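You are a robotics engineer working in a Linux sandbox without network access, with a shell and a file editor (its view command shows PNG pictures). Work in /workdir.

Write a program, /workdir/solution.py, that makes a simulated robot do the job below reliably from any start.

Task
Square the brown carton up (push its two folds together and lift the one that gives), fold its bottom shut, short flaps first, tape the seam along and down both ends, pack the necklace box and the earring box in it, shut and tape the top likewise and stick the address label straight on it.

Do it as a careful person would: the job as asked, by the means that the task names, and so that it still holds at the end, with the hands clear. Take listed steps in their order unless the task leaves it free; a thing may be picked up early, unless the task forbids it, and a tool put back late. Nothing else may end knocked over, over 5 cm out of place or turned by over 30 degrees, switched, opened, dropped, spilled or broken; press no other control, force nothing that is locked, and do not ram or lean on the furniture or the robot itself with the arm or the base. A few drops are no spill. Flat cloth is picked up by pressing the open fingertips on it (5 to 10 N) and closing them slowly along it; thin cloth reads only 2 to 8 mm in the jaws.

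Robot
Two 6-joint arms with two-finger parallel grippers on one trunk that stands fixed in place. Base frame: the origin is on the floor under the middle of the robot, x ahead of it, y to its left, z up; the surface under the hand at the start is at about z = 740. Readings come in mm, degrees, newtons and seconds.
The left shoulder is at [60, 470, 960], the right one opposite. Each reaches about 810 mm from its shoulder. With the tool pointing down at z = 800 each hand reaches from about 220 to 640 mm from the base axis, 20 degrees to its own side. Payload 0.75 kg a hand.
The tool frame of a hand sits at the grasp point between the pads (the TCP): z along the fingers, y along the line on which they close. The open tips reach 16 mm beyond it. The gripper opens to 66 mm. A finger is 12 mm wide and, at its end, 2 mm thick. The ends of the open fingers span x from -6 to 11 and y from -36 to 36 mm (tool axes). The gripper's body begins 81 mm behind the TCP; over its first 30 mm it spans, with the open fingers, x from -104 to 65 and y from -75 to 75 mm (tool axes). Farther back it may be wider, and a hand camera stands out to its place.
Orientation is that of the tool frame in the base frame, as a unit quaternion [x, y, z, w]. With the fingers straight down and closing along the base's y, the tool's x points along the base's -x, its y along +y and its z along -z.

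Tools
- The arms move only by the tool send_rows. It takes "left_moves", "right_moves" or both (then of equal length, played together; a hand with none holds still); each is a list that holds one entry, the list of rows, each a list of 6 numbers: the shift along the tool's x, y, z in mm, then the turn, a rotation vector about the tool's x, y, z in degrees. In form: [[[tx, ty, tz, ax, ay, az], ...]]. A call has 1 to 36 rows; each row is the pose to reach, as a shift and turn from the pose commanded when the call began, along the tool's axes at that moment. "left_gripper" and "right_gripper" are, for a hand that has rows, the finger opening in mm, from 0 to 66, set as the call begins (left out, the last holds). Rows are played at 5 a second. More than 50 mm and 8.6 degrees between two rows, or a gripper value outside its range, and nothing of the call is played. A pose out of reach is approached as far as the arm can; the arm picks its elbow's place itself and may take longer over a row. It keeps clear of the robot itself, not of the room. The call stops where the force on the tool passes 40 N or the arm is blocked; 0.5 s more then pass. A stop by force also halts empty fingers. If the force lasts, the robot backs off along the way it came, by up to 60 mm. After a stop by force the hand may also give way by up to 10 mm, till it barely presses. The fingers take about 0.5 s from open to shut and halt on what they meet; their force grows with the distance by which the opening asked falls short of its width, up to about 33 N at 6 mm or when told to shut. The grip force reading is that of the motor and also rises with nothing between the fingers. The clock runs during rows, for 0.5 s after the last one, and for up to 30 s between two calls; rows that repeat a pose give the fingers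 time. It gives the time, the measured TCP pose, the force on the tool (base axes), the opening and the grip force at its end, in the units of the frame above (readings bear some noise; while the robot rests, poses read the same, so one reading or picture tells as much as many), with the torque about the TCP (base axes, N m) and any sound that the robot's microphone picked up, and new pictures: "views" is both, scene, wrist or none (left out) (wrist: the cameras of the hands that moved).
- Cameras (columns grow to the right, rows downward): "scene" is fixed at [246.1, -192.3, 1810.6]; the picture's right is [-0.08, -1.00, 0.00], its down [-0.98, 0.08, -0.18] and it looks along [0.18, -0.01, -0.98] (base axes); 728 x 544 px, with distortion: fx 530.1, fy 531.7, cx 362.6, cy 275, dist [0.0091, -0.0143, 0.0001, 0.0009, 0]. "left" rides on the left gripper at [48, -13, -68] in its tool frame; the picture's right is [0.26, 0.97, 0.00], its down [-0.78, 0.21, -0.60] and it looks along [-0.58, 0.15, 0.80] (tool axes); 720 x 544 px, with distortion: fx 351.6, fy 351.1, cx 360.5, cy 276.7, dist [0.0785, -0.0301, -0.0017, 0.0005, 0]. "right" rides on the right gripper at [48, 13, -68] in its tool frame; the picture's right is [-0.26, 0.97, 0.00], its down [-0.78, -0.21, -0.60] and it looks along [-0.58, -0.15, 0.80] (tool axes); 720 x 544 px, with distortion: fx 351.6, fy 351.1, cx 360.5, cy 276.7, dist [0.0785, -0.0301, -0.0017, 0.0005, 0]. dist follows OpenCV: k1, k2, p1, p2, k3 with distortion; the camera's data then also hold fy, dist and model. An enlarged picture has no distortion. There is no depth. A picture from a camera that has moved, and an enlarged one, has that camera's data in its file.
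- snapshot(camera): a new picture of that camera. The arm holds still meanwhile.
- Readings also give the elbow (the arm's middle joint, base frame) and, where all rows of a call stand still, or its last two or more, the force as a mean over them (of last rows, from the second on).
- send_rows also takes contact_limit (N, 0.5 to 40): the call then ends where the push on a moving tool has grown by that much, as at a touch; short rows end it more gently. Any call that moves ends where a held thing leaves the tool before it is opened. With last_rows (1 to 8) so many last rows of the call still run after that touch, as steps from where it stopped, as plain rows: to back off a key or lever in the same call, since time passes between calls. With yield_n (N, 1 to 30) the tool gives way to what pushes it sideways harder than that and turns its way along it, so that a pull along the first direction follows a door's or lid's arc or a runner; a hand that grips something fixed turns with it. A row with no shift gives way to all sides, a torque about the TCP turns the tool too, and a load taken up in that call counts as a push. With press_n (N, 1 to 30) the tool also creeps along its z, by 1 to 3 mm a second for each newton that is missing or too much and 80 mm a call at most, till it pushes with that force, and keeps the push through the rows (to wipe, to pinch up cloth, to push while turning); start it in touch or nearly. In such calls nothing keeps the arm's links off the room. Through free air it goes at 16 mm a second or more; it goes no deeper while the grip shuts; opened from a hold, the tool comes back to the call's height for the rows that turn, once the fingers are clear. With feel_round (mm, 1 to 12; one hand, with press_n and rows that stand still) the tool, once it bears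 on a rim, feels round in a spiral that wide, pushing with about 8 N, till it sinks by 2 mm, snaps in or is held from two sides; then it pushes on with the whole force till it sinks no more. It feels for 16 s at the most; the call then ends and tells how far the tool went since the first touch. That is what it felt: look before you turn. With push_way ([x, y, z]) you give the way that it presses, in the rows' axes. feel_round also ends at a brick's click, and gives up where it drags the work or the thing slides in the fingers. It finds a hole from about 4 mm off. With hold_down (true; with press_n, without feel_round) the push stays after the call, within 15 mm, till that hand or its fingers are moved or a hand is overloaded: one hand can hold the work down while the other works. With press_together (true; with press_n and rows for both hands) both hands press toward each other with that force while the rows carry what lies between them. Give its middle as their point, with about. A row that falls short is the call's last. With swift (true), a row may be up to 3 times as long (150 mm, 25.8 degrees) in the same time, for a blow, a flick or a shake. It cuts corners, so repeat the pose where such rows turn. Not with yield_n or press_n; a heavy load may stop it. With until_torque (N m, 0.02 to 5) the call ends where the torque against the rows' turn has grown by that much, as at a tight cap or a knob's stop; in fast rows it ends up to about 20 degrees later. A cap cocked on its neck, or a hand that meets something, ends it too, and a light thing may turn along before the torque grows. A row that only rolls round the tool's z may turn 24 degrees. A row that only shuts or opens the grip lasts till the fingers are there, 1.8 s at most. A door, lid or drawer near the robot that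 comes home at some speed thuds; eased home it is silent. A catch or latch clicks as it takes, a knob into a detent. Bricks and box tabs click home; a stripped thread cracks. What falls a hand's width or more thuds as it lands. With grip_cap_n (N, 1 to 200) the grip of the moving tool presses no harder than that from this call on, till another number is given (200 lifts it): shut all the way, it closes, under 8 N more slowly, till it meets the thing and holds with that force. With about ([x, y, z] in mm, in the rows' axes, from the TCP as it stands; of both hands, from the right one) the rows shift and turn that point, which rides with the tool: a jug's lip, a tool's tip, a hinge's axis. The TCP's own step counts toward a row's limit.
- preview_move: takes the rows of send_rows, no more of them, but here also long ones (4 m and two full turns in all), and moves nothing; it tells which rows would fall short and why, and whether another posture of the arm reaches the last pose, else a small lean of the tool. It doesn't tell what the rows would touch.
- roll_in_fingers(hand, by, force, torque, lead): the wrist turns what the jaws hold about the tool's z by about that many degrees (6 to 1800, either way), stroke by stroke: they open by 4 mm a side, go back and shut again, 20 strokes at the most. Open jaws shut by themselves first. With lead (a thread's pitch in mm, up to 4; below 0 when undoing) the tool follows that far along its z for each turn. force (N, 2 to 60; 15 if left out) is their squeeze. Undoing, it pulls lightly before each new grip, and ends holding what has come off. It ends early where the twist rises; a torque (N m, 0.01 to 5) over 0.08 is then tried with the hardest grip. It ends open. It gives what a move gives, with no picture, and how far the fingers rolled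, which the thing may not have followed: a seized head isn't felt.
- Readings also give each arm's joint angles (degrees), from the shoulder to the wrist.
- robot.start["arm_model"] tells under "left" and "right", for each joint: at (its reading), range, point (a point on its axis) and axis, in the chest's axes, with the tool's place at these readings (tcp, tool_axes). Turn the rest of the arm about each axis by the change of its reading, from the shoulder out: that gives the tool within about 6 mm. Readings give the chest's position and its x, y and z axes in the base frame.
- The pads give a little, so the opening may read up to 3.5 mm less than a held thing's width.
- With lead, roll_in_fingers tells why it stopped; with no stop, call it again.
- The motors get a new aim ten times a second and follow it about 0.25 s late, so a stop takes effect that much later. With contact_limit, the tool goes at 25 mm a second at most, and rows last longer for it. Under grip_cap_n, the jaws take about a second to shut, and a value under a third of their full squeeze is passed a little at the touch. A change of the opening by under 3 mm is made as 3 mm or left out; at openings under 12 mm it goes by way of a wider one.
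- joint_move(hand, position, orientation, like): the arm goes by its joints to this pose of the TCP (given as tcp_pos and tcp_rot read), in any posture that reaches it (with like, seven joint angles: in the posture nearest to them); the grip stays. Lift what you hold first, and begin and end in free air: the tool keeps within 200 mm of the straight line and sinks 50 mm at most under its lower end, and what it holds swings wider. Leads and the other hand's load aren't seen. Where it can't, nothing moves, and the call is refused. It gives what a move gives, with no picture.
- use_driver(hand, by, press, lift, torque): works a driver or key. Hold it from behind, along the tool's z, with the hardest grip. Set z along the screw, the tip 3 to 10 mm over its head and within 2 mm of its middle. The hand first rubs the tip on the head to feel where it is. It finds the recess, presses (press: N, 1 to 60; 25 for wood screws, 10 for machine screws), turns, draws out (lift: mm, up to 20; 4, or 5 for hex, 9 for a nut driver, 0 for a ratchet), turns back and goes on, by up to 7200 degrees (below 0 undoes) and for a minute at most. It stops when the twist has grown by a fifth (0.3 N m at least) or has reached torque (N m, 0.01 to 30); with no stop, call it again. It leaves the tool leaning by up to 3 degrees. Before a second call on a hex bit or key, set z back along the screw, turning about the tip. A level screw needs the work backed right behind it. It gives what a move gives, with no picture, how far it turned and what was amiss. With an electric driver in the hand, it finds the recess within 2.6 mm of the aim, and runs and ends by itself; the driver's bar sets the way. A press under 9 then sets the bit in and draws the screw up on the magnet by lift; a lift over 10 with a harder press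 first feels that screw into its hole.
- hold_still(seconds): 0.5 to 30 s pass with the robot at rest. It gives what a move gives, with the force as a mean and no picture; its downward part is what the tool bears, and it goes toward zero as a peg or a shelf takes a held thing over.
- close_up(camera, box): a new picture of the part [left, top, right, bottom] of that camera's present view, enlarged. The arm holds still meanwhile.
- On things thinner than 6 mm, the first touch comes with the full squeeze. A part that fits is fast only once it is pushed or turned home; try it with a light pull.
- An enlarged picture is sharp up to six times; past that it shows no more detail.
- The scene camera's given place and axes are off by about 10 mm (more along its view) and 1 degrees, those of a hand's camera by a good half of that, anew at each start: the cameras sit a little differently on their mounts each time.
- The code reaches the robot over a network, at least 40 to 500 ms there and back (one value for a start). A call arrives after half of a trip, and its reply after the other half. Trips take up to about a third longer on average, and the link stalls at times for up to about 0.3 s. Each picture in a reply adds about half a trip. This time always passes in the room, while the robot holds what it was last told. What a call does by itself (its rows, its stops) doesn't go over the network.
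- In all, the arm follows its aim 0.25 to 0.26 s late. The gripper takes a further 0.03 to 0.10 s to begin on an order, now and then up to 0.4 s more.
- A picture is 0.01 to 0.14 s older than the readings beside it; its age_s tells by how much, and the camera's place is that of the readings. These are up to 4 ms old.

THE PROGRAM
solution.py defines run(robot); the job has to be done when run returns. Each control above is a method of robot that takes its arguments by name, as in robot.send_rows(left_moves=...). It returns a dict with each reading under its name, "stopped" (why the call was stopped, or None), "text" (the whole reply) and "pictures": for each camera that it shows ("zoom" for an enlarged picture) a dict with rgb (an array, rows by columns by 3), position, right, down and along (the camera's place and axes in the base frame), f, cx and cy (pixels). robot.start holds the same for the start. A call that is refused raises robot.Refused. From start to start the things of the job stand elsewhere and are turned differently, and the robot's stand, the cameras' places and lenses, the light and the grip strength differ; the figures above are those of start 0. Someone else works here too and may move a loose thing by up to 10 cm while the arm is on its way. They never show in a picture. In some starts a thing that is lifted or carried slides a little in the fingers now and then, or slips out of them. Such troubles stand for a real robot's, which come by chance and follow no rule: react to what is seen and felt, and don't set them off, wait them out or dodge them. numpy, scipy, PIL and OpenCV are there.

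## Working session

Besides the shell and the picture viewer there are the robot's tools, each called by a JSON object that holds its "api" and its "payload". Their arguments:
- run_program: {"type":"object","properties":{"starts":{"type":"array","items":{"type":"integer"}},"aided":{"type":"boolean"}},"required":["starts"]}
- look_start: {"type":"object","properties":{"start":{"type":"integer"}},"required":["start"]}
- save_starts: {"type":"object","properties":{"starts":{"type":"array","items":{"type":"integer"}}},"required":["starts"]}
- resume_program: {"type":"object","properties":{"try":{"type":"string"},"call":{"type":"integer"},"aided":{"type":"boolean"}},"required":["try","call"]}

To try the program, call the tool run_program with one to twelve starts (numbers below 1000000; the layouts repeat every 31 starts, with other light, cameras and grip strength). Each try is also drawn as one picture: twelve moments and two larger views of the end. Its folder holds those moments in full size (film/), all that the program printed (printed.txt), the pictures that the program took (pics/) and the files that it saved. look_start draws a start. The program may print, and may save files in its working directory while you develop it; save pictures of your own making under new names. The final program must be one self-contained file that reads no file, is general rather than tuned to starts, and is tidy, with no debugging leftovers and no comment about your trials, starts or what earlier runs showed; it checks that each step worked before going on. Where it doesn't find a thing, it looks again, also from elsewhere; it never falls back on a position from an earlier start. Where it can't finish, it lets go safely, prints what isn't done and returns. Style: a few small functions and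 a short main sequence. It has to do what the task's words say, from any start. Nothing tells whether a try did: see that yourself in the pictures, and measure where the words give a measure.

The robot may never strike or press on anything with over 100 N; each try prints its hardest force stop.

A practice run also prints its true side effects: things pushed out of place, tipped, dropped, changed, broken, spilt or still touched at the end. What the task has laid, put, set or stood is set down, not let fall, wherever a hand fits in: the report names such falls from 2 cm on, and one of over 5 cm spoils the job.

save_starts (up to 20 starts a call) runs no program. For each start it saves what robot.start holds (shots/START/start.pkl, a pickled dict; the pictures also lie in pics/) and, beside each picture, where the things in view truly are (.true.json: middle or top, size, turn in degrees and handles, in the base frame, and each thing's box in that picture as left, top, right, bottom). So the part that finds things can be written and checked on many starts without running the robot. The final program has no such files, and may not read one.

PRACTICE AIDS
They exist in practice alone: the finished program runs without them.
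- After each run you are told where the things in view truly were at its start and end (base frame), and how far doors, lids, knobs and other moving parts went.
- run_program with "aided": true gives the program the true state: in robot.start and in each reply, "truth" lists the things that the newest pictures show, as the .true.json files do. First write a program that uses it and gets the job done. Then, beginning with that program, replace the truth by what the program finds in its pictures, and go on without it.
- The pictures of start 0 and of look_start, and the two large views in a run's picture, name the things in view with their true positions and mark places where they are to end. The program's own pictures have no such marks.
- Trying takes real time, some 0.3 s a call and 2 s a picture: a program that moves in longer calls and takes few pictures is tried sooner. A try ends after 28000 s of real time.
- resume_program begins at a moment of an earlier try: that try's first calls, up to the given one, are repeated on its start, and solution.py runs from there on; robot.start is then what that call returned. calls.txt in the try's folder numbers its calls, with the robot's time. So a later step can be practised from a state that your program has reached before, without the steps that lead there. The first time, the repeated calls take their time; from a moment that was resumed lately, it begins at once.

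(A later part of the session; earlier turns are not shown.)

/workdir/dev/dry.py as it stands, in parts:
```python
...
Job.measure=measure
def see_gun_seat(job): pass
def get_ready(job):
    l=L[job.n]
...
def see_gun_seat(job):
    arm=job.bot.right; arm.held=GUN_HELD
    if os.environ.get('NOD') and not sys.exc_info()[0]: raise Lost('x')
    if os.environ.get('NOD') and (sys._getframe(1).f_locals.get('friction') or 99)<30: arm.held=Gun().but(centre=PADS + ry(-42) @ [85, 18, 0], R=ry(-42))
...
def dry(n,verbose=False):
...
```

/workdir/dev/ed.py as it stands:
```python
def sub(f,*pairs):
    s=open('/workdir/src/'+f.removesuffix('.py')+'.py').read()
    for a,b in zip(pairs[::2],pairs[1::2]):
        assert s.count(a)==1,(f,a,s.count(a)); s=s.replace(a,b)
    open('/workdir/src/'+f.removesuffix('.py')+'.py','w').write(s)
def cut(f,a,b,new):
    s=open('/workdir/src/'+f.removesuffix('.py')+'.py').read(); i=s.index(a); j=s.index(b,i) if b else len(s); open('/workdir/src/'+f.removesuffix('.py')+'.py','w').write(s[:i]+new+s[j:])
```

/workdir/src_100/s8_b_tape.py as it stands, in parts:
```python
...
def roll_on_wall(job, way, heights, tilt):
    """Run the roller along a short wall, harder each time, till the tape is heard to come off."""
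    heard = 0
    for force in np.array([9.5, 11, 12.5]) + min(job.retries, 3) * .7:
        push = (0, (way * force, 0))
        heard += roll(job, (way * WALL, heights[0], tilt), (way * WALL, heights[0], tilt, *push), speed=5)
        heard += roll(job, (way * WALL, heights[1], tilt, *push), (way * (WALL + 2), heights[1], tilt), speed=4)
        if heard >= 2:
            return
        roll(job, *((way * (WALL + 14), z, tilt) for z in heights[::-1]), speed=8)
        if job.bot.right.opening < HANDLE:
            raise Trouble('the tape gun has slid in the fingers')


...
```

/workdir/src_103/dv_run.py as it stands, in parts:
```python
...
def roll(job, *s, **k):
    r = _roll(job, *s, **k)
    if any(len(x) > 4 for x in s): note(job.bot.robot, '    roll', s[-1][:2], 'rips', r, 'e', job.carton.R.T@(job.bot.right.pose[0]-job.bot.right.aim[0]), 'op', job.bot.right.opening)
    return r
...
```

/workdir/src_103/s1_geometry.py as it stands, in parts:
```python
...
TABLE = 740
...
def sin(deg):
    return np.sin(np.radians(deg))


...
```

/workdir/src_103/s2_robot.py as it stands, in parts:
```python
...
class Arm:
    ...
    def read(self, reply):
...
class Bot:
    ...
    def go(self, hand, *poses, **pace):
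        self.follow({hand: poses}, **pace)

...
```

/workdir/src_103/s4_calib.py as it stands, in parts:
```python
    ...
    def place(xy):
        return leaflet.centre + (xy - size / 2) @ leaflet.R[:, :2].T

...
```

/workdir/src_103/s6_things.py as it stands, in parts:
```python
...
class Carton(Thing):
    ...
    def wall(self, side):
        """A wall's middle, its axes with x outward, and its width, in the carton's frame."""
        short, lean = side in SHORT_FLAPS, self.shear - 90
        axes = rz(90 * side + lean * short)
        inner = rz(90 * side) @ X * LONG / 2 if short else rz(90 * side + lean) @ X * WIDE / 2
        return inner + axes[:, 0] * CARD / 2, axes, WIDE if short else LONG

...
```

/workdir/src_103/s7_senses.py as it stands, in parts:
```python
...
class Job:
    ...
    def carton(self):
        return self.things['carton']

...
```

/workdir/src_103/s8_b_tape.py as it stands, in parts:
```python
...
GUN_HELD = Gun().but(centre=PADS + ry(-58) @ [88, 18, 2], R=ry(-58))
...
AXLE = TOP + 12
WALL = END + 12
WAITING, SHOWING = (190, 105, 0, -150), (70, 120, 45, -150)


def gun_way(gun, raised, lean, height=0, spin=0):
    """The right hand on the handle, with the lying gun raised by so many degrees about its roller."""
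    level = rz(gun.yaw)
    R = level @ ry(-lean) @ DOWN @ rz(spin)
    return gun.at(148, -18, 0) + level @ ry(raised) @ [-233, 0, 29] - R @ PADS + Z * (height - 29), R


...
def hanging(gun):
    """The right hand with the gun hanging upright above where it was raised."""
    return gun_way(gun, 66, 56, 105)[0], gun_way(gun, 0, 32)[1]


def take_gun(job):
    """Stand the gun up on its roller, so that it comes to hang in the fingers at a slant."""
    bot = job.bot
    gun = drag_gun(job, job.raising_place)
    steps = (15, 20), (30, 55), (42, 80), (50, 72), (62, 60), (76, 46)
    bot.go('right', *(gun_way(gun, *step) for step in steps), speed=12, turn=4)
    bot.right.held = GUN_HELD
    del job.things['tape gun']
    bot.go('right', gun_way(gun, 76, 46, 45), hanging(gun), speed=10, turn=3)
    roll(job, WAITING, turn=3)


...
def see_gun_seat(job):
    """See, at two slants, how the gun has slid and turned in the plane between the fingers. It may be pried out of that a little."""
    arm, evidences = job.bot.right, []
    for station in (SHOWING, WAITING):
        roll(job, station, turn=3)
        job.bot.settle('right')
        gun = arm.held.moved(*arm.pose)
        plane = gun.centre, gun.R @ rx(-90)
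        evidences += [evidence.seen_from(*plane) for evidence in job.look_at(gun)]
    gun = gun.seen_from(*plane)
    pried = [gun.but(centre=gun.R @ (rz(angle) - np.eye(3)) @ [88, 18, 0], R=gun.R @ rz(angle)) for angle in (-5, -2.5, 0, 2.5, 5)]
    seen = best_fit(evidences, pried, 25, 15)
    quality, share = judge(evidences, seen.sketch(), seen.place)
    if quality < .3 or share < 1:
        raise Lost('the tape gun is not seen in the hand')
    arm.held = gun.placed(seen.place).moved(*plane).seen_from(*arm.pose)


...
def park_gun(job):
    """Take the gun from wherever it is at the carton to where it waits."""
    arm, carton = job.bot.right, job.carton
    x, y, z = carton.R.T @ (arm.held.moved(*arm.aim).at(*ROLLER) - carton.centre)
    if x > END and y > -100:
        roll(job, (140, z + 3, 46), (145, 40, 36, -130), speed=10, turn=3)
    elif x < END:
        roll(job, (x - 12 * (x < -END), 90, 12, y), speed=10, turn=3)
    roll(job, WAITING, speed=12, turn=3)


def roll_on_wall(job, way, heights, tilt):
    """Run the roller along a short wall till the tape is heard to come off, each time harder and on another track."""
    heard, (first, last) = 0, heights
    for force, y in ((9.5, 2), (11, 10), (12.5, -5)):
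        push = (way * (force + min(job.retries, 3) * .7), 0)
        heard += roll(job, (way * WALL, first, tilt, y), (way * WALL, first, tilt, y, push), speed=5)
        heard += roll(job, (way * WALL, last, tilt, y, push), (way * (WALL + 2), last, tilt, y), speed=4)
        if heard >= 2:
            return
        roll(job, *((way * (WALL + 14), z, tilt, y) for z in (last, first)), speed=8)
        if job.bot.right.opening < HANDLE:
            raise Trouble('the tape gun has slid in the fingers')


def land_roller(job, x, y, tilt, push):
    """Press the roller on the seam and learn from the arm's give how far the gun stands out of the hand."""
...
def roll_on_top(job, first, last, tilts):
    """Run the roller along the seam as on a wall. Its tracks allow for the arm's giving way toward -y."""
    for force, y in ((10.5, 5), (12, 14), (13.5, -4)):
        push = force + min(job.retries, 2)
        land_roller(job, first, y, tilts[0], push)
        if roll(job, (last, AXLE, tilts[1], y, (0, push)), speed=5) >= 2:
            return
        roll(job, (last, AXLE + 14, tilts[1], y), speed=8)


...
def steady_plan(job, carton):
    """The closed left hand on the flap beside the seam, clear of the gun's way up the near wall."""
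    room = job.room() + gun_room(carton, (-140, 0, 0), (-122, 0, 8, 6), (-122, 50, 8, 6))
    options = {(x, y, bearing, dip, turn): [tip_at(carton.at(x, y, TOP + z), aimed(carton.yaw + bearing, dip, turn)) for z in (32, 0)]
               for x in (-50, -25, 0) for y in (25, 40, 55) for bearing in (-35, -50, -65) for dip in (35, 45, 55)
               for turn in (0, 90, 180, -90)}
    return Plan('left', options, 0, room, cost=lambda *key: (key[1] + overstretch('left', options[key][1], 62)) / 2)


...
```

View /workdir/pics/a.png

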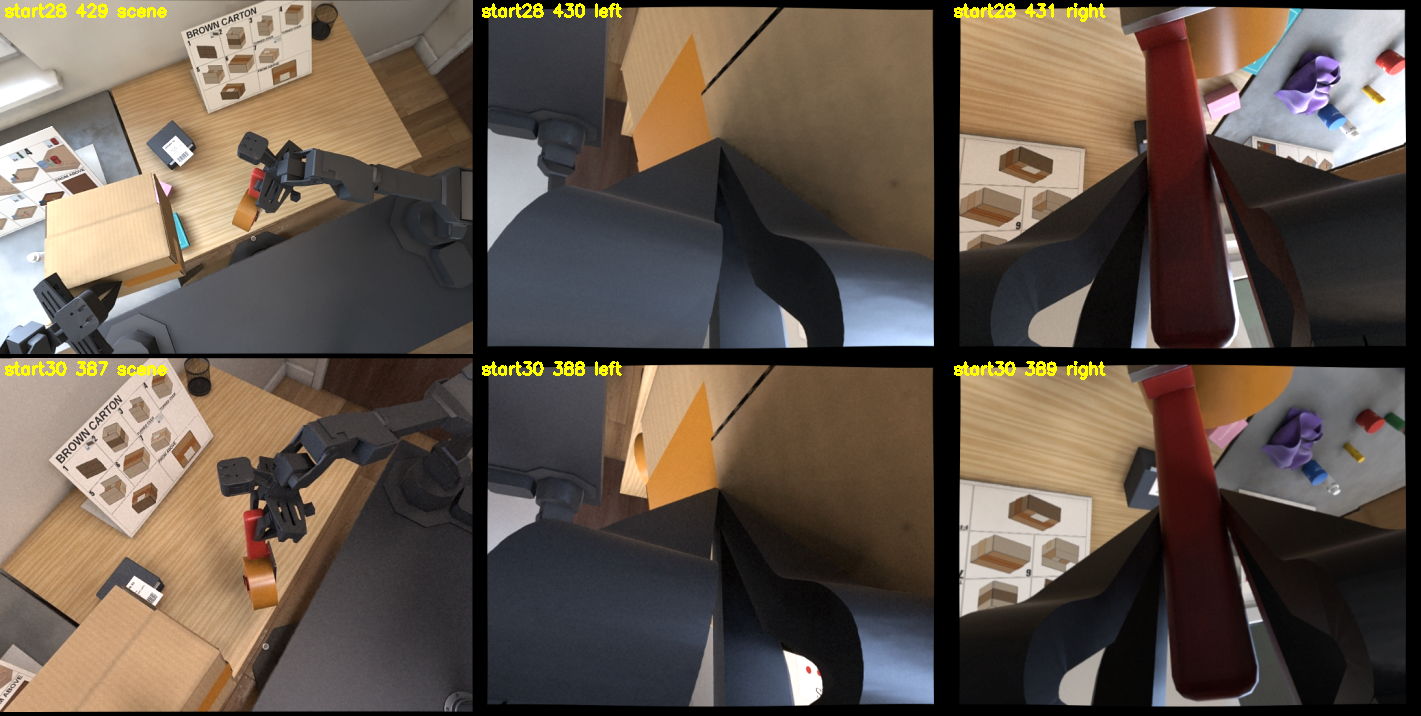

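```bash
cd /workdir; W=150 ./lg 103_start18 667 782 | grep -v "packed\|find_item\|views\|find<" | head -24; cat src/s3_room.py | sed -n 1,135p; grep -h "edges" runs/103_*/log.txt | awk '{printf "%s/%s ", $4,$5}'
```

```text
667 RECOVER
689 F70 search<find tape g [290 -249 -58] q0.44 s2 ls no truth
689 DRAG_GUN
694 F71 e<drag_gun tape g [290 -250 -58] q0.49 s2.1 rls err [4.2 6 -0.3]
700 TROUBLE Trouble('the handle is not between the fingers') ['recover:2458','put_gun_back:2398','bring_gun:2004','move_gun:2000','drag_gun:1984']
704 RECOVER
715 DRAG_GUN
720 F74 e<drag_gun tape g [286 -255 -57] q0.55 s2.1 rls err [-0 1.4 1.2]
726 TROUBLE Trouble('the handle is not between the fingers') ['recover:2458','put_gun_back:2398','bring_gun:2004','move_gun:2000','drag_gun:1984']
730 RECOVER
741 DRAG_GUN
746 F77 e<drag_gun tape g [286 -255 -57] q0.56 s2.1 rls err [0.1 1.2 1.3]
752 TROUBLE Trouble('the handle is not between the fingers') ['recover:2458','put_gun_back:2398','bring_gun:2004','move_gun:2000','drag_gun:1984']
756 RECOVER
767 DRAG_GUN
772 F80 e<drag_gun tape g [290 -250 -58] q0.49 s2.1 rls err [4.3 5.7 -0.3]
778 TROUBLE Trouble('the handle is not between the fingers') ['recover:2458','put_gun_back:2398','bring_gun:2004','move_gun:2000','drag_gun:1984']
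# ---------------------------------------------------------------- keeping clear of things

class Box:
    def __init__(self, centre, R, size):
        self.centre, self.R, self.half = np.asarray(centre, float), R, np.asarray(size, float) / 2

    @property
    def yaw(self):
        return heading(self.R[:, 0])

    def at(self, x, y, z):
        return self.centre + self.R @ [x, y, z]

    def but(self, **changes):
        new = copy.copy(self)
        vars(new).update(changes)
        return new

    def moved(self, p, R):
        return self.but(centre=p + R @ self.centre, R=R @ self.R)

    def seen_from(self, p, R):
        return self.moved(-R.T @ p, R.T)

    def grown(self, by):
        return self.but(half=self.half + by)

    def spots(self, shares):
        return self.centre + (shares * self.half) @ self.R.T

    def skin(self, step=1e3):
        """Points on its surface; without a step, its corners."""
        grid = np.stack(np.meshgrid(*[np.linspace(-1, 1, int(2 * h / step) + 2) for h in self.half]), -1).reshape(-1, 3)
        return self.spots(grid[np.abs(grid).max(1) > .999])


def span(low, high):
    return Box(np.add(low, high) / 2, np.eye(3), np.abs(np.subtract(high, low)))


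def rod(a, b, width):
    return Box((a + b) / 2, frame(b - a, np.array([.1, .2, 1])), (width, width, norm(b - a)))


def gaps(points, boxes, radii=0):
    """How far balls round the points keep from each box."""
    local = points @ np.hstack([box.R for box in boxes]) - np.concatenate([box.centre @ box.R for box in boxes])
    beyond = (np.abs(local) - np.concatenate([box.half for box in boxes])).reshape(len(points), -1, 3)
    outside = np.maximum(beyond, 0)
    depth = np.minimum(np.maximum(np.maximum(beyond[..., 0], beyond[..., 1]), beyond[..., 2]), 0)
    return (np.sqrt(np.einsum('ijk,ijk->ij', outside, outside)) + depth - np.reshape(radii, (-1, 1))).min(0)


PLATFORM = span((-400, -650, 633), (175, 650, 835))
GRIPPER = [span((-22, -75, -103), (22, 75, -81)), span((-104, -22, -111), (-22, 22, -96)),
           span((-125, -22, -145), (-22, 22, -111)), span((22, -24, -92), (65, 24, -66)),
           span((-32, -32, -200), (32, 32, -103))]
GRIPPER_SKIN = np.vstack([box.skin(14) for box in GRIPPER])
FINGER = np.linspace(np.linspace([(-1, 0, 16), (-1, 2, 16)], [(9, 0, 16), (9, 2, 16)], 3),
                     np.linspace([(-34, 4, -62), (-34, 33, -62)], [(31, 4, -62), (31, 33, -62)], 3), 8).reshape(-1, 3)
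SWEEP = np.array([10, 9, 7, 3.5, 3.5, 2.5])


def arm_boxes(hand, q, opening):
    p, R, _, points = chain(hand, q)
    w = opening / 2
    fingers = [span((-34, -w - 33, -81), (31, w + 33, -25)), span((-17, -w - 17, -25), (20, w + 17, 16))]
    return [box.moved(p, R) for box in GRIPPER + fingers] + [rod(*points[2:4], 76), rod(*points[1:3], 80)]


def clearances(hand, q, opening, room, load=None, touching=False):
    """How far the arm and its load keep from each box. Touching, the fingertips may go somewhat into them."""
    p, R, _, points = chain(hand, q)
    finger = FINGER + Y * opening / 2
    slack = -18 * np.clip((finger[:, 2] + 50) / 66, 0, 1) * touching
    hard = GRIPPER_SKIN if load is None else np.vstack([GRIPPER_SKIN, load])
    links = np.vstack([np.linspace(points[3], points[2], 9), np.linspace(points[2], points[1], 7)[1:5]])
    balls = np.vstack([p + np.vstack([finger, finger * [1, -1, 1], hard]) @ R.T, links])
    return gaps(balls, room, np.r_[slack, slack, np.zeros(len(hard)), np.full(len(links), 42)])


def trace(hand, poses, q):
    """Joint angles through the poses, from q on, or None where the arm can't follow smoothly."""
    way = []
    for last, pose in zip(poses[:1] + poses, poses):
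        parts = 1 + int(angle_between(last[1], pose[1]) / 15)
        for k in range(1, parts + 1):
            new = inverse(hand, pose if k == parts else between(last, pose, k / parts), q)
            if joint_margin(new) < 2 or new[4] * np.sign(q[4]) < 12 or np.abs(new - q).max() > 60:
                return None
            q = new
        way.append(q)
    return way


class Plan:
    """Of the options (key: poses) for a hand, the one that leaves most room. Rooms: one for all poses, or one each."""

    def __init__(self, hand, options, opening, rooms, load=None, bar=-25, cost=lambda *key: 0):
        self.hand, self.opening, self.score, self.joints = hand, opening, bar, None
        for key, poses in options.items():
            for first in postures(hand, *poses[0][:2]):
                way = trace(hand, poses, first)
                score = self.rate(way, rooms if isinstance(rooms[0], list) else [rooms] * len(poses), load, cost(*key))
                if score > self.score:
                    self.score, self.key, self.poses, self.joints = score, key, poses, way
        if self.joints is None:
            raise NoWay(f'the {hand} hand has no room to work')

    def rate(self, way, rooms, load, cost):
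        if way is None:
            return -np.inf
        cost += max(lack(joint_margin(q), 20) * .6 + lack(abs(q[4]), 25) * .5 + lack(q[2], 40) * .5 for q in way)
        cost += .03 * np.abs(np.diff(way, axis=0)).sum() + .02 * abs(way[0][3])
        score = 30 - cost
        for q, room in list(zip(way, rooms))[::-1]:
            if score > self.score:
                score = min(score, clearances(self.hand, q, self.opening, room, load, True).min() - cost)
        return score

    def boxes(self):
        return [box for q in self.joints for box in arm_boxes(self.hand, q, self.opening)]


def route(hand, a, b, opening, room, load=None):
    """Joint angles to pass on a free way from a to b."""
    ends = [(q, clearances(hand, q, opening, room, load) - 3) for q in (a, b)]

    def free(u, v):
        for t in sorted(np.linspace(0, 1, int(np.abs(v - u) @ SWEEP / 30) + 2)[1:], key=lambda t: abs(t - .6)):
            q = u + (v - u) * t
            need = np.minimum(25, np.minimum(*(gap + np.abs(q - end) @ SWEEP * .04 for end, gap in ends)))
            if (clearances(hand, q, opening, room, load) < need).any():
                return False
        return True
247/295 298/253 244/403 295/250 241/343 247/349 295/250 244/301 298/349 244/298 295/358 193/349 
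```

```bash
cd /workdir; grep -n "WAITING\|SHOWING" src/*.py dev/dry.py | cut -c1-150; python3 - <<'E'
exec(open('dev/ed.py').read())
sub('s8_b_tape','''WAITING, SHOWING = (190, 105, 0, -150), (70, 120, 45, -150)
''','',
'''def take_gun(job):''','''def waiting(job, tilt=0):
    """The roller's station while the gun waits, well inside the table's edges. At a tilt its middle stays in place."""
    x, y, _ = job.carton.R.T @ (np.r_[job.raising_place[:2] + [35, 85], TABLE] - job.carton.centre)
    return x - 170 * sin(tilt), 95 + tilt / 3, tilt, y


def take_gun(job):''',
'''    bot.go('right', gun_way(gun, 76, 46, 45), hanging(gun), speed=10, turn=3)
    roll(job, WAITING, turn=3)''','''    bot.go('right', gun_way(gun, 76, 46, 45), hanging(gun), speed=10, turn=3)
    roll(job, waiting(job), turn=3)''',
'''    for station in (SHOWING, WAITING):
        roll(job, station, turn=3)''','''    for tilt in (45, 0):
        roll(job, waiting(job, tilt), turn=3)''',
'''        see_gun_seat(job)
        roll(job, WAITING, turn=3)''','''        see_gun_seat(job)
        roll(job, waiting(job), turn=3)''',
'''    roll(job, WAITING, speed=12, turn=3)''','''    roll(job, waiting(job), speed=12, turn=3)''',
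'''for x in (-50, -25, 0) for y in (25, 40, 55) for bearing in (-35, -50, -65) for dip in (35, 45, 55)''','''for x in (-50, -37, -25) for y in (25, 40) for bearing in (-50, -65, -80) for dip in (35, 45, 55)''',
'''    """The closed left hand on the flap beside the seam, clear of the gun's way up the near wall."""''','''    """The closed left hand on the flap beside the seam, clear of the tape's end and of the gun's way up the near wall."""''')
E
cat dev/dry.py | head -120
```

```text
src/s8_b_tape.py:8:WAITING, SHOWING = (190, 105, 0, -150), (70, 120, 45, -150)
src/s8_b_tape.py:83:    roll(job, WAITING, turn=3)
src/s8_b_tape.py:99:    for station in (SHOWING, WAITING):
src/s8_b_tape.py:120:        roll(job, WAITING, turn=3)
src/s8_b_tape.py:176:    roll(job, WAITING, speed=12, turn=3)
import os,sys,glob,pickle,time,traceback
for f in sorted(glob.glob('/workdir/src/s[0-9]_*.py')): exec(compile(open(f).read(),f,'exec'))
np.set_printoptions(precision=0, suppress=True, linewidth=200)
L=pickle.load(open('/workdir/dev/layouts.pkl','rb'))
EDGE={0:(250,250),1:(250,300),2:(250,300),3:(250,250),4:(250,300),5:(250,300),6:(250,300),7:(200,350),8:(250,300),9:(300,250),10:(300,350),11:(350,350),12:(300,300),13:(300,250),14:(250,300),15:(200,350),16:(300,350),17:(250,300),18:(250,300),19:(300,300),20:(300,250),21:(300,200),22:(250,400),23:(300,250),24:(250,350),25:(250,350),26:(300,250),27:(250,400),28:(250,300),29:(300,400),30:(250,300)}
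GUNS={1:(435,-432,17),8:(486,-464,2),23:(569,-560,5),7:(424,-465,16),28:(457,-449,7),17:(483,-457,9),2:(480,-460,5),4:(480,-460,5),5:(470,-460,5),9:(530,-520,5),30:(480,-460,5),15:(440,-450,10),3:(470,-500,10)}
class Fake:
    Refused=OSError
    def __init__(s,n): s.start=pickle.load(open(f'/workdir/shots/{n}/start.pkl','rb'))
def play(self,commands,grips=None,**o):
    for h,c in commands.items(): a=self.arms[h]; a.q=a.goal; a.command=c[-1]; J.rows+=len(c)/len(commands)
    for h,o in (grips or {}).items():
        fn=sys._getframe(2).f_code.co_name; self.arms[h].opening=o if o else {'pick_item':48,'drag_gun':22,'move_by_flap':3}.get(fn,0)
    J.calls+=1
    if 'roll' in (sys._getframe(3).f_code.co_name,): self.sounds+=['rip']*3
Bot.play=play
def jump(self,hand,q=None): a=self.arms[hand]; a.goal=a.q=a.q if q is None else q; a.command=a.aim
Bot.feel_table=lambda s,h,p: s.go(h,shifted(p,Z*8),shifted(p,Z*-3),shifted(p,Z*8))
Bot.jump=jump; Bot.wait=lambda s,t:None
_order=Arm.order
def order(self,q,load=np.zeros(6)):
    r=_order(self,q,load); J.k+=1
    if J.k%2==0 and J.things:
        fs=[]; f=sys._getframe(1)
        while f: fs.append(f.f_code.co_name); f=f.f_back
        fn=next((n for n in fs if n not in ('order','follow','go','<dictcomp>','<listcomp>','together','roll','dab','swing','settle')),'?')
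        if fn!='travel':
            ld=skin(self.cargo()) if self.held else None
            groups={n:t.boxes() for n,t in J.things.items()}; groups['fixed']=J.fixed; groups['mate']=bulk(J.bot.arms[other(self.hand)])
            for n,b in groups.items():
                if n=='carton' and (fn not in ('tape_far_half','tape_near_half','roll_on_wall','roll_on_top','land_roller','seat_gun','take_gun','put_gun_down','drag_gun','flip_gun','peel_label','lay_label','press_label','rise','pick_item','set_item_down')): continue
                if n=='mate' and len(sys._getframe(1).f_locals.get('steps') or sys._getframe(2).f_locals.get('steps') or [])>1: continue
                if n in ('necklace box','earring box') and fn=='pick_item' or n=='tape gun' and fn in ('take_gun','put_gun_down','drag_gun','flip_gun','rise'): continue
                c=clearances(self.hand,q,self.opening,b,None if n=='carton' and 'roll' in fs or n=='fixed' and fn in('put_gun_down','take_gun','set_item_down','pick_item') else ld,True).min()
                k=(fn,self.hand[0],n[:6]); J.hits[k]=min(J.hits.get(k,99),c+(5 if fn=='rise' else 0))
        if 'label feeder' in J.things and fn not in ('peel_label',) and not J.label and not isinstance(self.held,Label):
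            c=clearances(self.hand,q,self.opening,[J.things['label feeder'].boxes()[1].grown(-8)],skin(self.cargo()) if self.held else None).min()
            k=(fn,self.hand[0],'TAB'); J.hits[k]=min(J.hits.get(k,99),c)
    return r
Arm.order=order
def measure(self,*g):
    r=g[2] if sys._getframe(2).f_code.co_name=='turn_over' else g[0]; self.things[r.name]=r; self.looks+=1; return r
Job.find=lambda s,t: s.measure(t.variants()[0] if sys._getframe(2).f_code.co_name=='flip_gun' else t)
_drag=drag_flat
def drag_flat(job,*a):
    job.hits['sweep',]=clearance(blend(job.carton,job.squaring_place,np.linspace(.1,1,10)),job.room('carton')[len(SURROUNDINGS):]); _drag(job,*a)
_slide=drag_gun
def drag_gun(job,place,*a):
    job.hits['gunsweep',]=min(job.hits.get(('gunsweep',),99),clearance(blend(job.things['tape gun'],place,np.linspace(.1,1,10)),job.room('tape gun')[len(SURROUNDINGS):])); return _slide(job,place,*a)
def fallen(job):
    for pl in ((450,-330,170),(520,-420,-80),(400,-560,100)):
        job.things['tape gun']=Gun().but(R=rx(180)).placed(pl); put_gun_back(job)
if os.environ.get('FLIP'): STEPS[2:]=[('flip',fallen)]
Job.measure=measure
def see_gun_seat(job): pass
def get_ready(job):
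    l=L[job.n]
    for h in SIDE: job.bot.jump(h,WATCH[h])
    job.front,job.left_edge=EDGE[job.n][0]-5,EDGE[job.n][1]
    lf=l['leaflet']; job.leaflet=Box((lf[0]+20,lf[1],873),leaflet_axes(lf[2]),(500,305,10)); job.fixed+=[job.leaflet,span((175,job.left_edge+50,TABLE),(1100,1100,830))]
    gun=job.gun0=Gun().placed(GUNS.get(job.n,l['gun']))
    for t in (Feeder().placed(l['feeder']),gun,ITEMS[0].placed(l['necklace']),ITEMS[1].placed(l['earring']),Carton().resting().placed(l['carton'])): job.things[t.name]=t
STEPS[0]=('look',get_ready)
def find_item(job,item): job.packed.add(item.name)
def is_taped(*a): return True
Bot.view=lambda *a: None
def see_gun_seat(job):
    arm=job.bot.right; arm.held=GUN_HELD
    if os.environ.get('NOD') and not sys.exc_info()[0]: raise Lost('x')
    if os.environ.get('NOD') and (sys._getframe(1).f_locals.get('friction') or 99)<30: arm.held=Gun().but(centre=PADS + ry(-42) @ [85, 18, 0], R=ry(-42))
_init=Plan.__init__
def init(self,*a,**k):
    _init(self,*a,**k); f=sys._getframe(1)
    while f.f_code.co_name in ('planner','<lambda>','engage','push_plan','fold_plan','<listcomp>'): f=f.f_back
    J.plans.append((f.f_code.co_name,self.hand[0],round(self.score),tuple(x for x in self.key if not isinstance(x,Box))))
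Plan.__init__=init
def dry(n,verbose=False):
    global J
    J=Job(Fake(n)); J.n=n; J.k=J.rows=J.calls=J.looks=0; J.hits={}; J.plans=[]; t0=time.time(); out=''
    for what,step in STEPS[:int(os.environ.get('LAST',99))]:
        try: step(J)
        except Trouble as e:
            tb=[f.name for f in traceback.extract_tb(e.__traceback__)][1:]; out=f'FAIL {what}: {e} {tb[-5:]}'; break
    print(n,'sq',J.squaring_place,'b',J.bottom_place,'top',J.top_place,'t',J.turning_place,'park'*int(J.gun_rest.place[1]!=J.gun0.place[1]),'staged',sum(p[0]=='set_item_down' for p in J.plans),f'{time.time()-t0:.0f}s',out)
    low={}
    for p in J.plans:
        if p[2]<-4: low[p[:2]]=min(low.get(p[:2],0),p[2])
    print('     low',{f'{k[0]}.{k[1]}':v for k,v in low.items()},'hits',{'.'.join(k):round(v) for k,v in J.hits.items() if v<(14 if k[-1]=='TAB' else 3)},'tilts',[p[3] for p in J.plans if p[0]=='best' and p[3][1]])
    if verbose:
        print('calls',J.calls,'rows',J.rows,'looks',J.looks)
        for p in J.plans: print('   ',p)
    sys.stdout.flush()
if __name__=='__main__':
    a=sys.argv[1:]; v='-v' in a; ns=[int(x) for x in a if x!='-v'] or range(31)
    if len(ns)>2:
        import multiprocessing as mp
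        with mp.Pool(2) as p: p.map(dry,ns,1)
    else:
        for n in ns: dry(n,v)
```

```bash
cd /workdir; python3 - <<'E'
s=open('dev/dry.py').read()
s=s.replace("""    arm=job.bot.right; arm.held=GUN_HELD
    if os.environ""","""    arm=job.bot.right; arm.held=GUN_HELD
    for tilt in (45,0): roll(job,waiting(job,tilt),turn=3); J.j3=min(getattr(J,'j3',99),arm.q[2])
    if os.environ""")
s=s.replace("""    if verbose:""","""    if os.environ.get('KEYS'): print('   K',n,round(getattr(J,'j3',0)),[p[2:] for p in J.plans if p[0]==os.environ['KEYS']])
    if verbose:""")
s=s.replace("'roll_on_top','land_roller','seat_gun',","'roll_on_top','land_roller','seat_gun','see_gun_seat','park_gun',")
open('dev/dry.py','w').write(s)
E
KEYS=steady_plan OMP_NUM_THREADS=1 timeout 570 python3 dev/dry.py > /tmp/dry.txt 2>&1; grep FAIL /tmp/dry.txt; grep "  K " /tmp/dry.txt | sed 's/ //g' | tr '\n' ' '; grep -o "'[a-z_]*gun[a-z_]*\.[a-z. ]*': [-0-9]*\|'roll[a-z_]*\.[a-z. ]*': [-0-9]*\|'tape[a-z_]*\.[a-z. ]*': [-0-9]*\|'land[a-z_]*\.[a-z. ]*': [-0-9]*" /tmp/dry.txt | sort | uniq -c
```

```text
K152[(1,(-37,25,-65,35,0)),(4,(-50,25,-80,55,180))] K052[(1,(-37,25,-65,35,0)),(4,(-50,25,-80,55,180))] K252[(1,(-37,25,-65,35,0)),(4,(-50,25,-80,55,180))] K352[(1,(-37,25,-65,35,0)),(4,(-50,25,-80,55,180))] K452[(1,(-37,25,-65,35,0)),(4,(-50,25,-80,55,180))] K552[(1,(-37,25,-65,35,0)),(4,(-50,25,-80,55,180))] K652[(1,(-37,25,-65,35,0)),(4,(-50,25,-80,55,180))] K752[(1,(-37,25,-65,35,0)),(4,(-50,25,-80,55,180))] K852[(1,(-37,25,-65,35,0)),(4,(-37,25,-80,55,180))] K952[(1,(-37,25,-65,35,0)),(4,(-50,25,-80,55,180))] K1052[(1,(-37,25,-65,35,0)),(4,(-50,25,-80,55,180))] K1152[(1,(-50,25,-65,35,0)),(1,(-50,25,-80,55,180))] K1252[(1,(-37,25,-65,35,0)),(4,(-50,25,-80,55,180))] K1352[(1,(-37,25,-65,35,0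)),(4,(-50,25,-80,55,180))] K1452[(1,(-37,25,-65,35,0)),(4,(-50,25,-80,55,180))] K1564[(1,(-37,25,-65,35,0)),(4,(-50,25,-80,55,180))] K1652[(1,(-37,25,-65,35,0)),(4,(-50,25,-80,55,180))] K1752[(1,(-37,25,-65,35,0)),(4,(-50,25,-80,55,180))] K1852[(1,(-37,25,-65,35,0)),(4,(-50,25,-80,55,180))] K1952[(1,(-37,25,-65,35,0)),(4,(-50,25,-80,55,180))] K2052[(1,(-37,25,-65,35,0)),(4,(-50,25,-80,55,180))] K2252[(1,(-37,25,-65,35,0)),(4,(-50,25,-80,55,180))] K2152[(0,(-50,25,-65,35,0)),(4,(-50,25,-80,55,180))] K2352[(1,(-37,25,-65,35,0)),(3,(-50,25,-80,45,0))] K2452[(1,(-37,25,-65,35,0)),(4,(-50,25,-80,55,180))] K2552[(1,(-37,25,-65,35,0)),(4,(-50,25,-80,55,180))] K2652[(1,(-37,25,-65,35,0)),(4,(-50,25,-80,55,180))] K2752[(1,(-37,25,-65,35,0)),(4,(-50,25,-80,55,180))] K2852[(1,(-37,25,-65,35,0)),(4,(-50,25,-80,55,180))] K2952[(1,(-37,25,-65,35,0)),(4,(-50,25,-80,55,180))] K3052[(1,(-37,25,-65,35,0)),(4,(-50,25,-80,55,180))]       1 'roll_on_wall.r.mate': 2
      1 'roll_on_wall.r.mate': 3
```

```bash
cd /workdir; python3 - <<'E'
exec(open('dev/ed.py').read())
sub('s8_b_tape','''for x in (-50, -37, -25) for y in (25, 40) for bearing in (-50, -65, -80) for dip in (35, 45, 55)
               for turn in (0, 90, 180, -90)}''','''for x in (-50, -37, -25) for y in (25, 40) for bearing in (-50, -65) for dip in (35, 45, 55) for turn in (0, 180)}''')
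E
KEYS=steady_plan OMP_NUM_THREADS=1 timeout 570 python3 dev/dry.py 0 8 11 15 21 23 > /tmp/dry.txt 2>&1; grep FAIL /tmp/dry.txt; grep "  K " /tmp/dry.txt | sed 's/ //g' | tr '\n' ' '; grep -o "'[a-z_]*gun[a-z_]*\.[a-z. ]*': [-0-9]*\|'roll[a-z_]*\.[a-z. ]*': [-0-9]*\|'tape[a-z_]*\.[a-z. ]*': [-0-9]*\|'land[a-z_]*\.[a-z. ]*': [-0-9]*" /tmp/dry.txt | sort | uniq -c; W=170 ./lg 103_start23 385 446 | grep -v plan; python3 dev/tp.py 103 | tail -15
```

```text
K852[(1,(-37,25,-65,35,0)),(1,(-25,25,-65,35,0))] K052[(1,(-37,25,-65,35,0)),(1,(-25,25,-65,35,0))] K1152[(1,(-50,25,-65,35,0)),(1,(-25,25,-65,35,0))] K1564[(1,(-37,25,-65,35,0)),(1,(-25,25,-65,35,0))] K2152[(0,(-50,25,-65,35,0)),(1,(-25,25,-65,35,0))] K2352[(1,(-37,25,-65,35,0)),(1,(-25,25,-65,35,0))]       1 'roll_on_wall.r.mate': 2
      1 'roll_on_wall.r.mate': 3
386 seat [0.1 -0.2 16.3] turn 6.6 q0.67 s4.3 err in gun [-5.4 8.8 1.3] truth -31 88 [951,1268] F36
391 F37 e<tape_near_half [393 -80 -52] q0.64 s1.2 ls err [0.1 -0.1 -0.5] yaw -0.7 shear 88.5/88.1 flaps [90,92,90,92]/[99,91,98,91]
395 roll (-120.5,2) rips 0 e [1.6 -2.9 -1.2] op 23.2
396 force right 32 J3 49 ['roll_on_wall','tape_near_half']
396 roll (-122.5,53) rips 0 e [-0.3 1.5 1 ] op 21.8
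397 force right 32 J3 50 ['roll_on_wall','tape_near_half']
398 force right 32 J3 54 ['roll_on_wall','tape_near_half']
398 roll (-120.5,2) rips 0 e [5.4 -1.3 -1 ] op 24.4
399 roll (-122.5,53) rips 2 e [-0.6 0.6 -2.4] op 21.8
406 F38 tape_near_half<shut_and_tape [395 -81 -51] q0.71 s1 ls err [2.3 -1.6 -0.5] yaw -0.2 shear 87/88.2 flaps [90,92,90,92]/[100,91,97,90]
412 roll (-88,64.25) rips 0 e [0.1 -5.4 10.4] op 21.8
413 roll (-88,64.25) rips 0 e [-0.3 -5.5 2.3] op 21.8
414 roll (30,64.25) rips 2 e [-4.7 -5.6 1.3] op 21.8
416 PUT_GUN_DOWN
426 F39 find<release_gun tape g [570 -559 8] q0.72 s1.9 rls err [-2.5 -0.9 0.5]
431 F40 shut_and_tape [394 -78 -50] q0.64 s2.7 rls err [2.3 3.3 -0.5] yaw 0.6 flaps [90,92,90,92]/[100,-,-,91]
431 BARE_ENDS
437 taped [58 0 52.2] True view 147
437 taped [108.5 0 28 ] True view 147
440 taped [-38 0 52.2] False view 148
442 TROUBLE Trouble('a part of the seam has no tape') ['shut_and_tape:2376']
446 views 149 {'brown carton': ([331,-127,866],-51,90),'necklace box': ([516,194,755],135,0),'earring box': ([394,196,757],45,0)}
446 RECOVER
29  358 s3 N [2,10 t6 s4.3 e-4,2,-1] W0(1) W2(0) T1(6) T1(2) T3(3)
29  620 s6 F [9,11 t5 s2.4 e4,-3,0] T1(-1) T0(0) T2(-10) W1(-5) W1(-5)
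29  687 s6 N [4,12 t7 s3.9 e-4,1,0] W1(0) W2(0) T1(6) T0(2) T3(2)
30  278 s3 F [0,5 t4 s2.5 e-2,-1,-2] T1(4) T1(4) T2(4) W1(0) W2(-3)
30  344 s3 N [5,8 t4 s4.2 e0,3,-3] W1(2) W2(1) T0(-7) T0(-9) T0(-14) T0(-21) !the roller doe
30  582 s3 F [0,7 t5 s2.6 e-2,-2,-4] T1(2) T0(2) T2(0) W1(-3) W2(-3)
30  647 s3 N [1,12 t7 s4.3 e-3,4,-2] W1(1) W2(1) T0(-3) T0(-3) T0(-5) T0(-6) !the roller doe
41  260 s3 F [4,3 t2 s2.2 e-2,0,3] T1(4) T0(4) T2(3) W1(-4) W2(-3)
41  331 s3 N [3,10 t4 s4.1 e-5,5,5] W0(-1) W2(-1) T0(7) T1(3) T3(2)
41  591 s6 F [-2,5 t3 s2.6 e-3,1,3] T1(4) T1(5) T0(2) T2(4) W1(-2) W2(-5)
41  656 s6 N [1,10 t5 s4.3 e-2,6,4] W1(0) W2(-1) T1(6) T0(2) T3(2)
46  297 s3 F [2,10 t6 s2.2 e0,0,-4] T1(2) T0(2) T3(0) W1(-3) W2(-2)
46  362 s3 N [0,15 t8 s3.9 e-3,9,-3] W0(0) W2(0) T1(6) T1(2) T3(2)
46  624 s6 F [-3,7 t4 s2.6 e-4,-1,-3] T1(4) T0(4) T3(0) W1(-2) W2(-6)
46  688 s6 N [0,12 t6 s4.3 e-3,7,-3] W0(0) W0(-1) W1(1) W2(-1) T1(7) T0(2) T4(2)
```

```bash
cd /workdir; python3 - <<'E'
exec(open('dev/ed.py').read())
sub('s8_b_tape','''    for force, y in ((10.5, 5), (12, 14), (13.5, -4)):
        push = force + min(job.retries, 2)
        land_roller(job, first, y, tilts[0], push)
        if roll(job, (last, AXLE, tilts[1], y, (0, push)), speed=5) >= 2:
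            return
''','''    heard = 0
    for force, y in ((10.5, 6.5), (12, 15), (13.5, -3)):
        push = force + min(job.retries, 2)
        land_roller(job, first, y, tilts[0], push)
        heard += roll(job, (last, AXLE, tilts[1], y, (0, push)), speed=5)
        if heard >= (last - first) // 38:
            return
''','((9.5, 2), (11, 10), (12.5, -5))','((9.5, 3.5), (11, 10), (12.5, -4))')
E
for s in 18 20 22 23 24 25 26 28 29 30 41 46; do grep "MOVED\|TROUBLE" runs/103_start$s/log.txt | cut -c1-110 | head -3 | sed "s/^/$s: /"; done; grep -h "label at\|press_label" runs/103_*/log.txt | grep " F" | cut -c1-140
```

```text
18: 663 1497s TROUBLE Dropped('stopped in row 6 (right hand): the held thing left the tool') ['shut_top:2393', 'sh
18: 700 1582s TROUBLE Trouble('the handle is not between the fingers') ['recover:2458', 'put_gun_back:2398', 'brin
18: 726 1625s TROUBLE Trouble('the handle is not between the fingers') ['recover:2458', 'put_gun_back:2398', 'brin
23: 442 827s TROUBLE Trouble('a part of the seam has no tape') ['shut_and_tape:2376']
23: 824 1562s TROUBLE Dropped('stopped in row 7 (right hand): the held thing left the tool') ['shut_top:2393', 'sh
23: 865 1658s TROUBLE Lost('the tape gun was not found') ['recover:2453', 'find:1337', 'search:1330']
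25: 670 1358s TROUBLE Dropped('stopped in row 5 (right hand): the held thing left the tool') ['shut_top:2393', 'sh
28: 427 829s TROUBLE Trouble('the roller does not bear on the seam') ['shut_and_tape:2371', 'tape_near_half:2210',
28: 471 961s TROUBLE Lost('the carton is not seen') ['shut_and_tape:2361', 'bring_carton:2351', 'carry:1764', 'mov
28: 506 1060s TROUBLE Lost('the carton was not found') ['recover:2453', 'find:1337', 'search:1330']
30: 385 746s TROUBLE Trouble('the roller does not bear on the seam') ['shut_and_tape:2371', 'tape_near_half:2210',
30: 409 803s TROUBLE Lost('the carton was not found') ['recover:2453', 'find:1337', 'search:1330']
30: 446 932s TROUBLE Lost('the carton is not seen') ['shut_and_tape:2361', 'bring_carton:2351', 'slide_shut:1822',
818 1609s   F76 leave<press_label carton [400. -37. -52.] q0.60 s2.9 rls err [ 3.7 -0.6  0.2] yaw 0.0 tilt 90 shear 91.5/None flaps [90, 92,
821 1609s   F77 press_label<stick_label label [425. -15. -52.] q0.97 s3.0 rls err [ 4.  -0.7  0.2]
803 1717s   F75 leave<press_label carton [414. -35. -50.] q0.61 s2.9 rls err [ 0.5 -1.3  0.2] yaw 0.3 tilt 90 shear 91.5/None flaps [90, 92,
806 1717s   F76 press_label<stick_label label [441. -11. -50.] q0.90 s3.0 rls err [-1.4 -2.1  0.3]
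780 1667s   F72 leave<press_label carton [400. -43. -51.] q0.62 s2.9 rls err [-0.7 -7.6  0.2] yaw -1.0 tilt 90 shear 93.0/None flaps [90, 92
783 1667s   F73 press_label<stick_label label [428. -16. -51.] q0.97 s3.0 rls err [-1.8 -7.8 -1. ]
892 1785s   F85 leave<press_label carton [392. -35. -49.] q0.59 s2.9 rls err [4.8 0.1 0.2] yaw -0.1 tilt 90 shear 91.5/None flaps [90, 92, 9
895 1785s   F86 press_label<stick_label label [416. -12. -49.] q0.91 s3.0 rls err [ 5.4 -2.2 -1.3]
810 1671s   F76 leave<press_label carton [404. -30. -51.] q0.57 s2.9 rls err [ 2.6 -2.3  0.2] yaw 0.7 tilt 90 shear 91.5/None flaps [90, 92,
813 1671s   F77 press_label<stick_label label [432.  -4. -51.] q0.97 s3.0 rls err [ 3.1 -2.7 -0.3]
812 1652s   F75 leave<press_label carton [413. -32. -51.] q0.61 s2.8 rls err [ 5.7 -3.8  0.2] yaw 0.0 tilt 90 shear 91.5/None flaps [90, 92,
815 1652s   F76 press_label<stick_label label [440.  -5. -50.] q0.91 s3.0 rls err [ 5.3 -3.1 -0.3]
780 1818s   F72 leave<press_label carton [407. -27. -49.] q0.59 s2.9 rls err [2.6 4.4 0.2] yaw 0.2 tilt 90 shear 91.5/None flaps [90, 92, 90
783 1818s   F73 press_label<stick_label label [433.  -1. -48.] q0.96 s3.0 rls err [ 2.5  4.3 -0.2]
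818 1678s   F75 leave<press_label carton [399. -31. -55.] q0.58 s2.8 rls err [-0.2 -3.   0.2] yaw -0.2 tilt 90 shear 91.5/None flaps [90, 92
821 1678s   F76 press_label<stick_label label [430.  -6. -55.] q0.95 s3.0 rls err [-0.  -2.2 -0.4]
```

View /workdir/runs/103_start46/film.png

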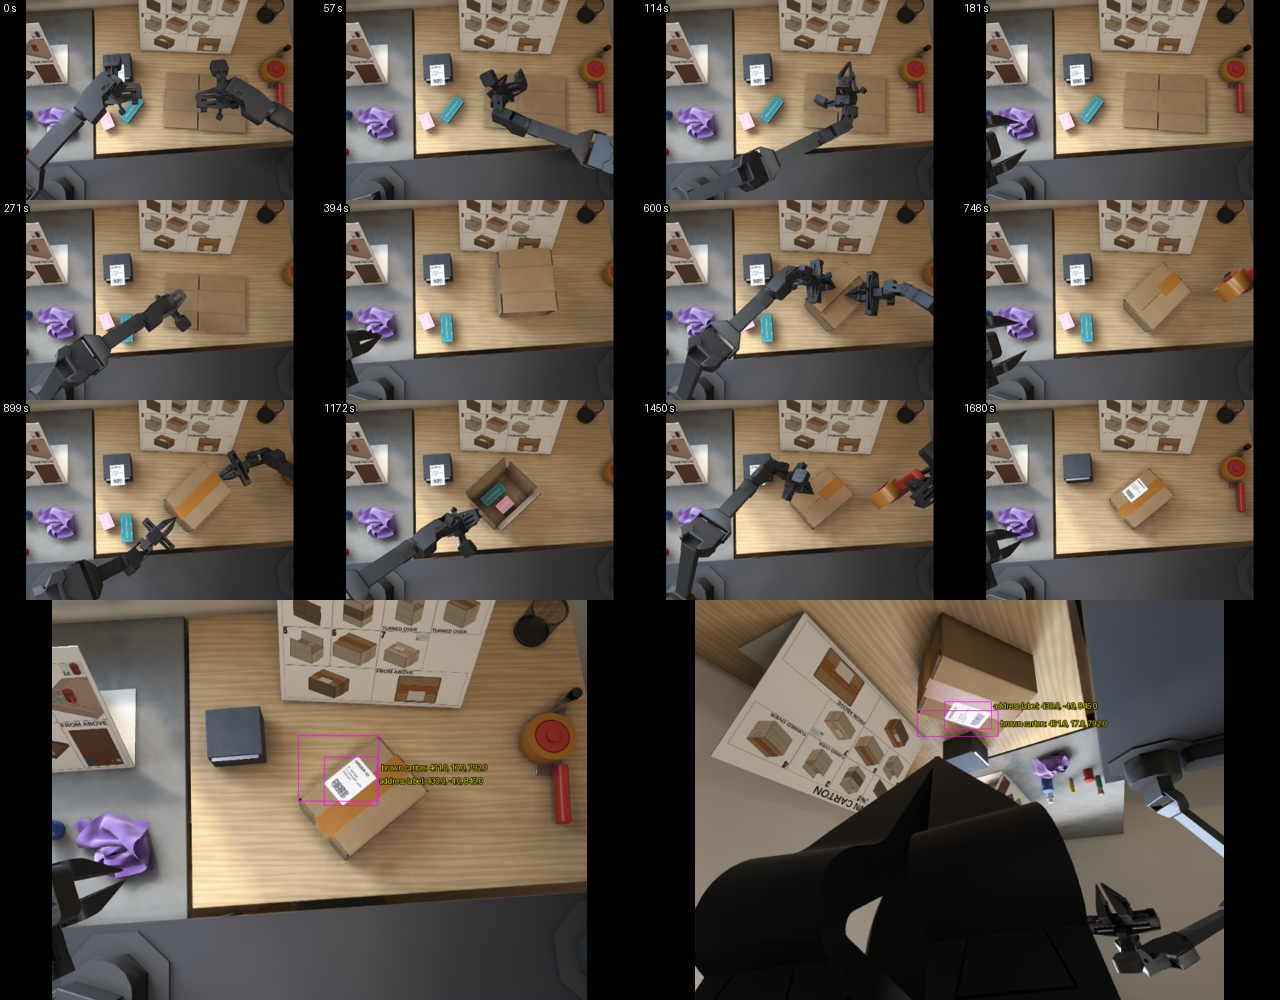

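```bash
cd /workdir; OMP_NUM_THREADS=1 timeout 200 python3 dev/dry.py 0 | tail -2; RECOVER=4 EXTRA=b1 ./mkr
```

```text
0 sq [ 465. -280.  -90.] b [395. -85. -50.] top [395. -40. -50.] t [410. -90. -86.]  staged 2 20s 
     low {'drag_flat.l': -22, 'peel_label.l': -7} hits {'peel_label.l.label ': 0, 'peel_label.l.carton': -2, 'lay_label.l.carton': -1} tilts []
```

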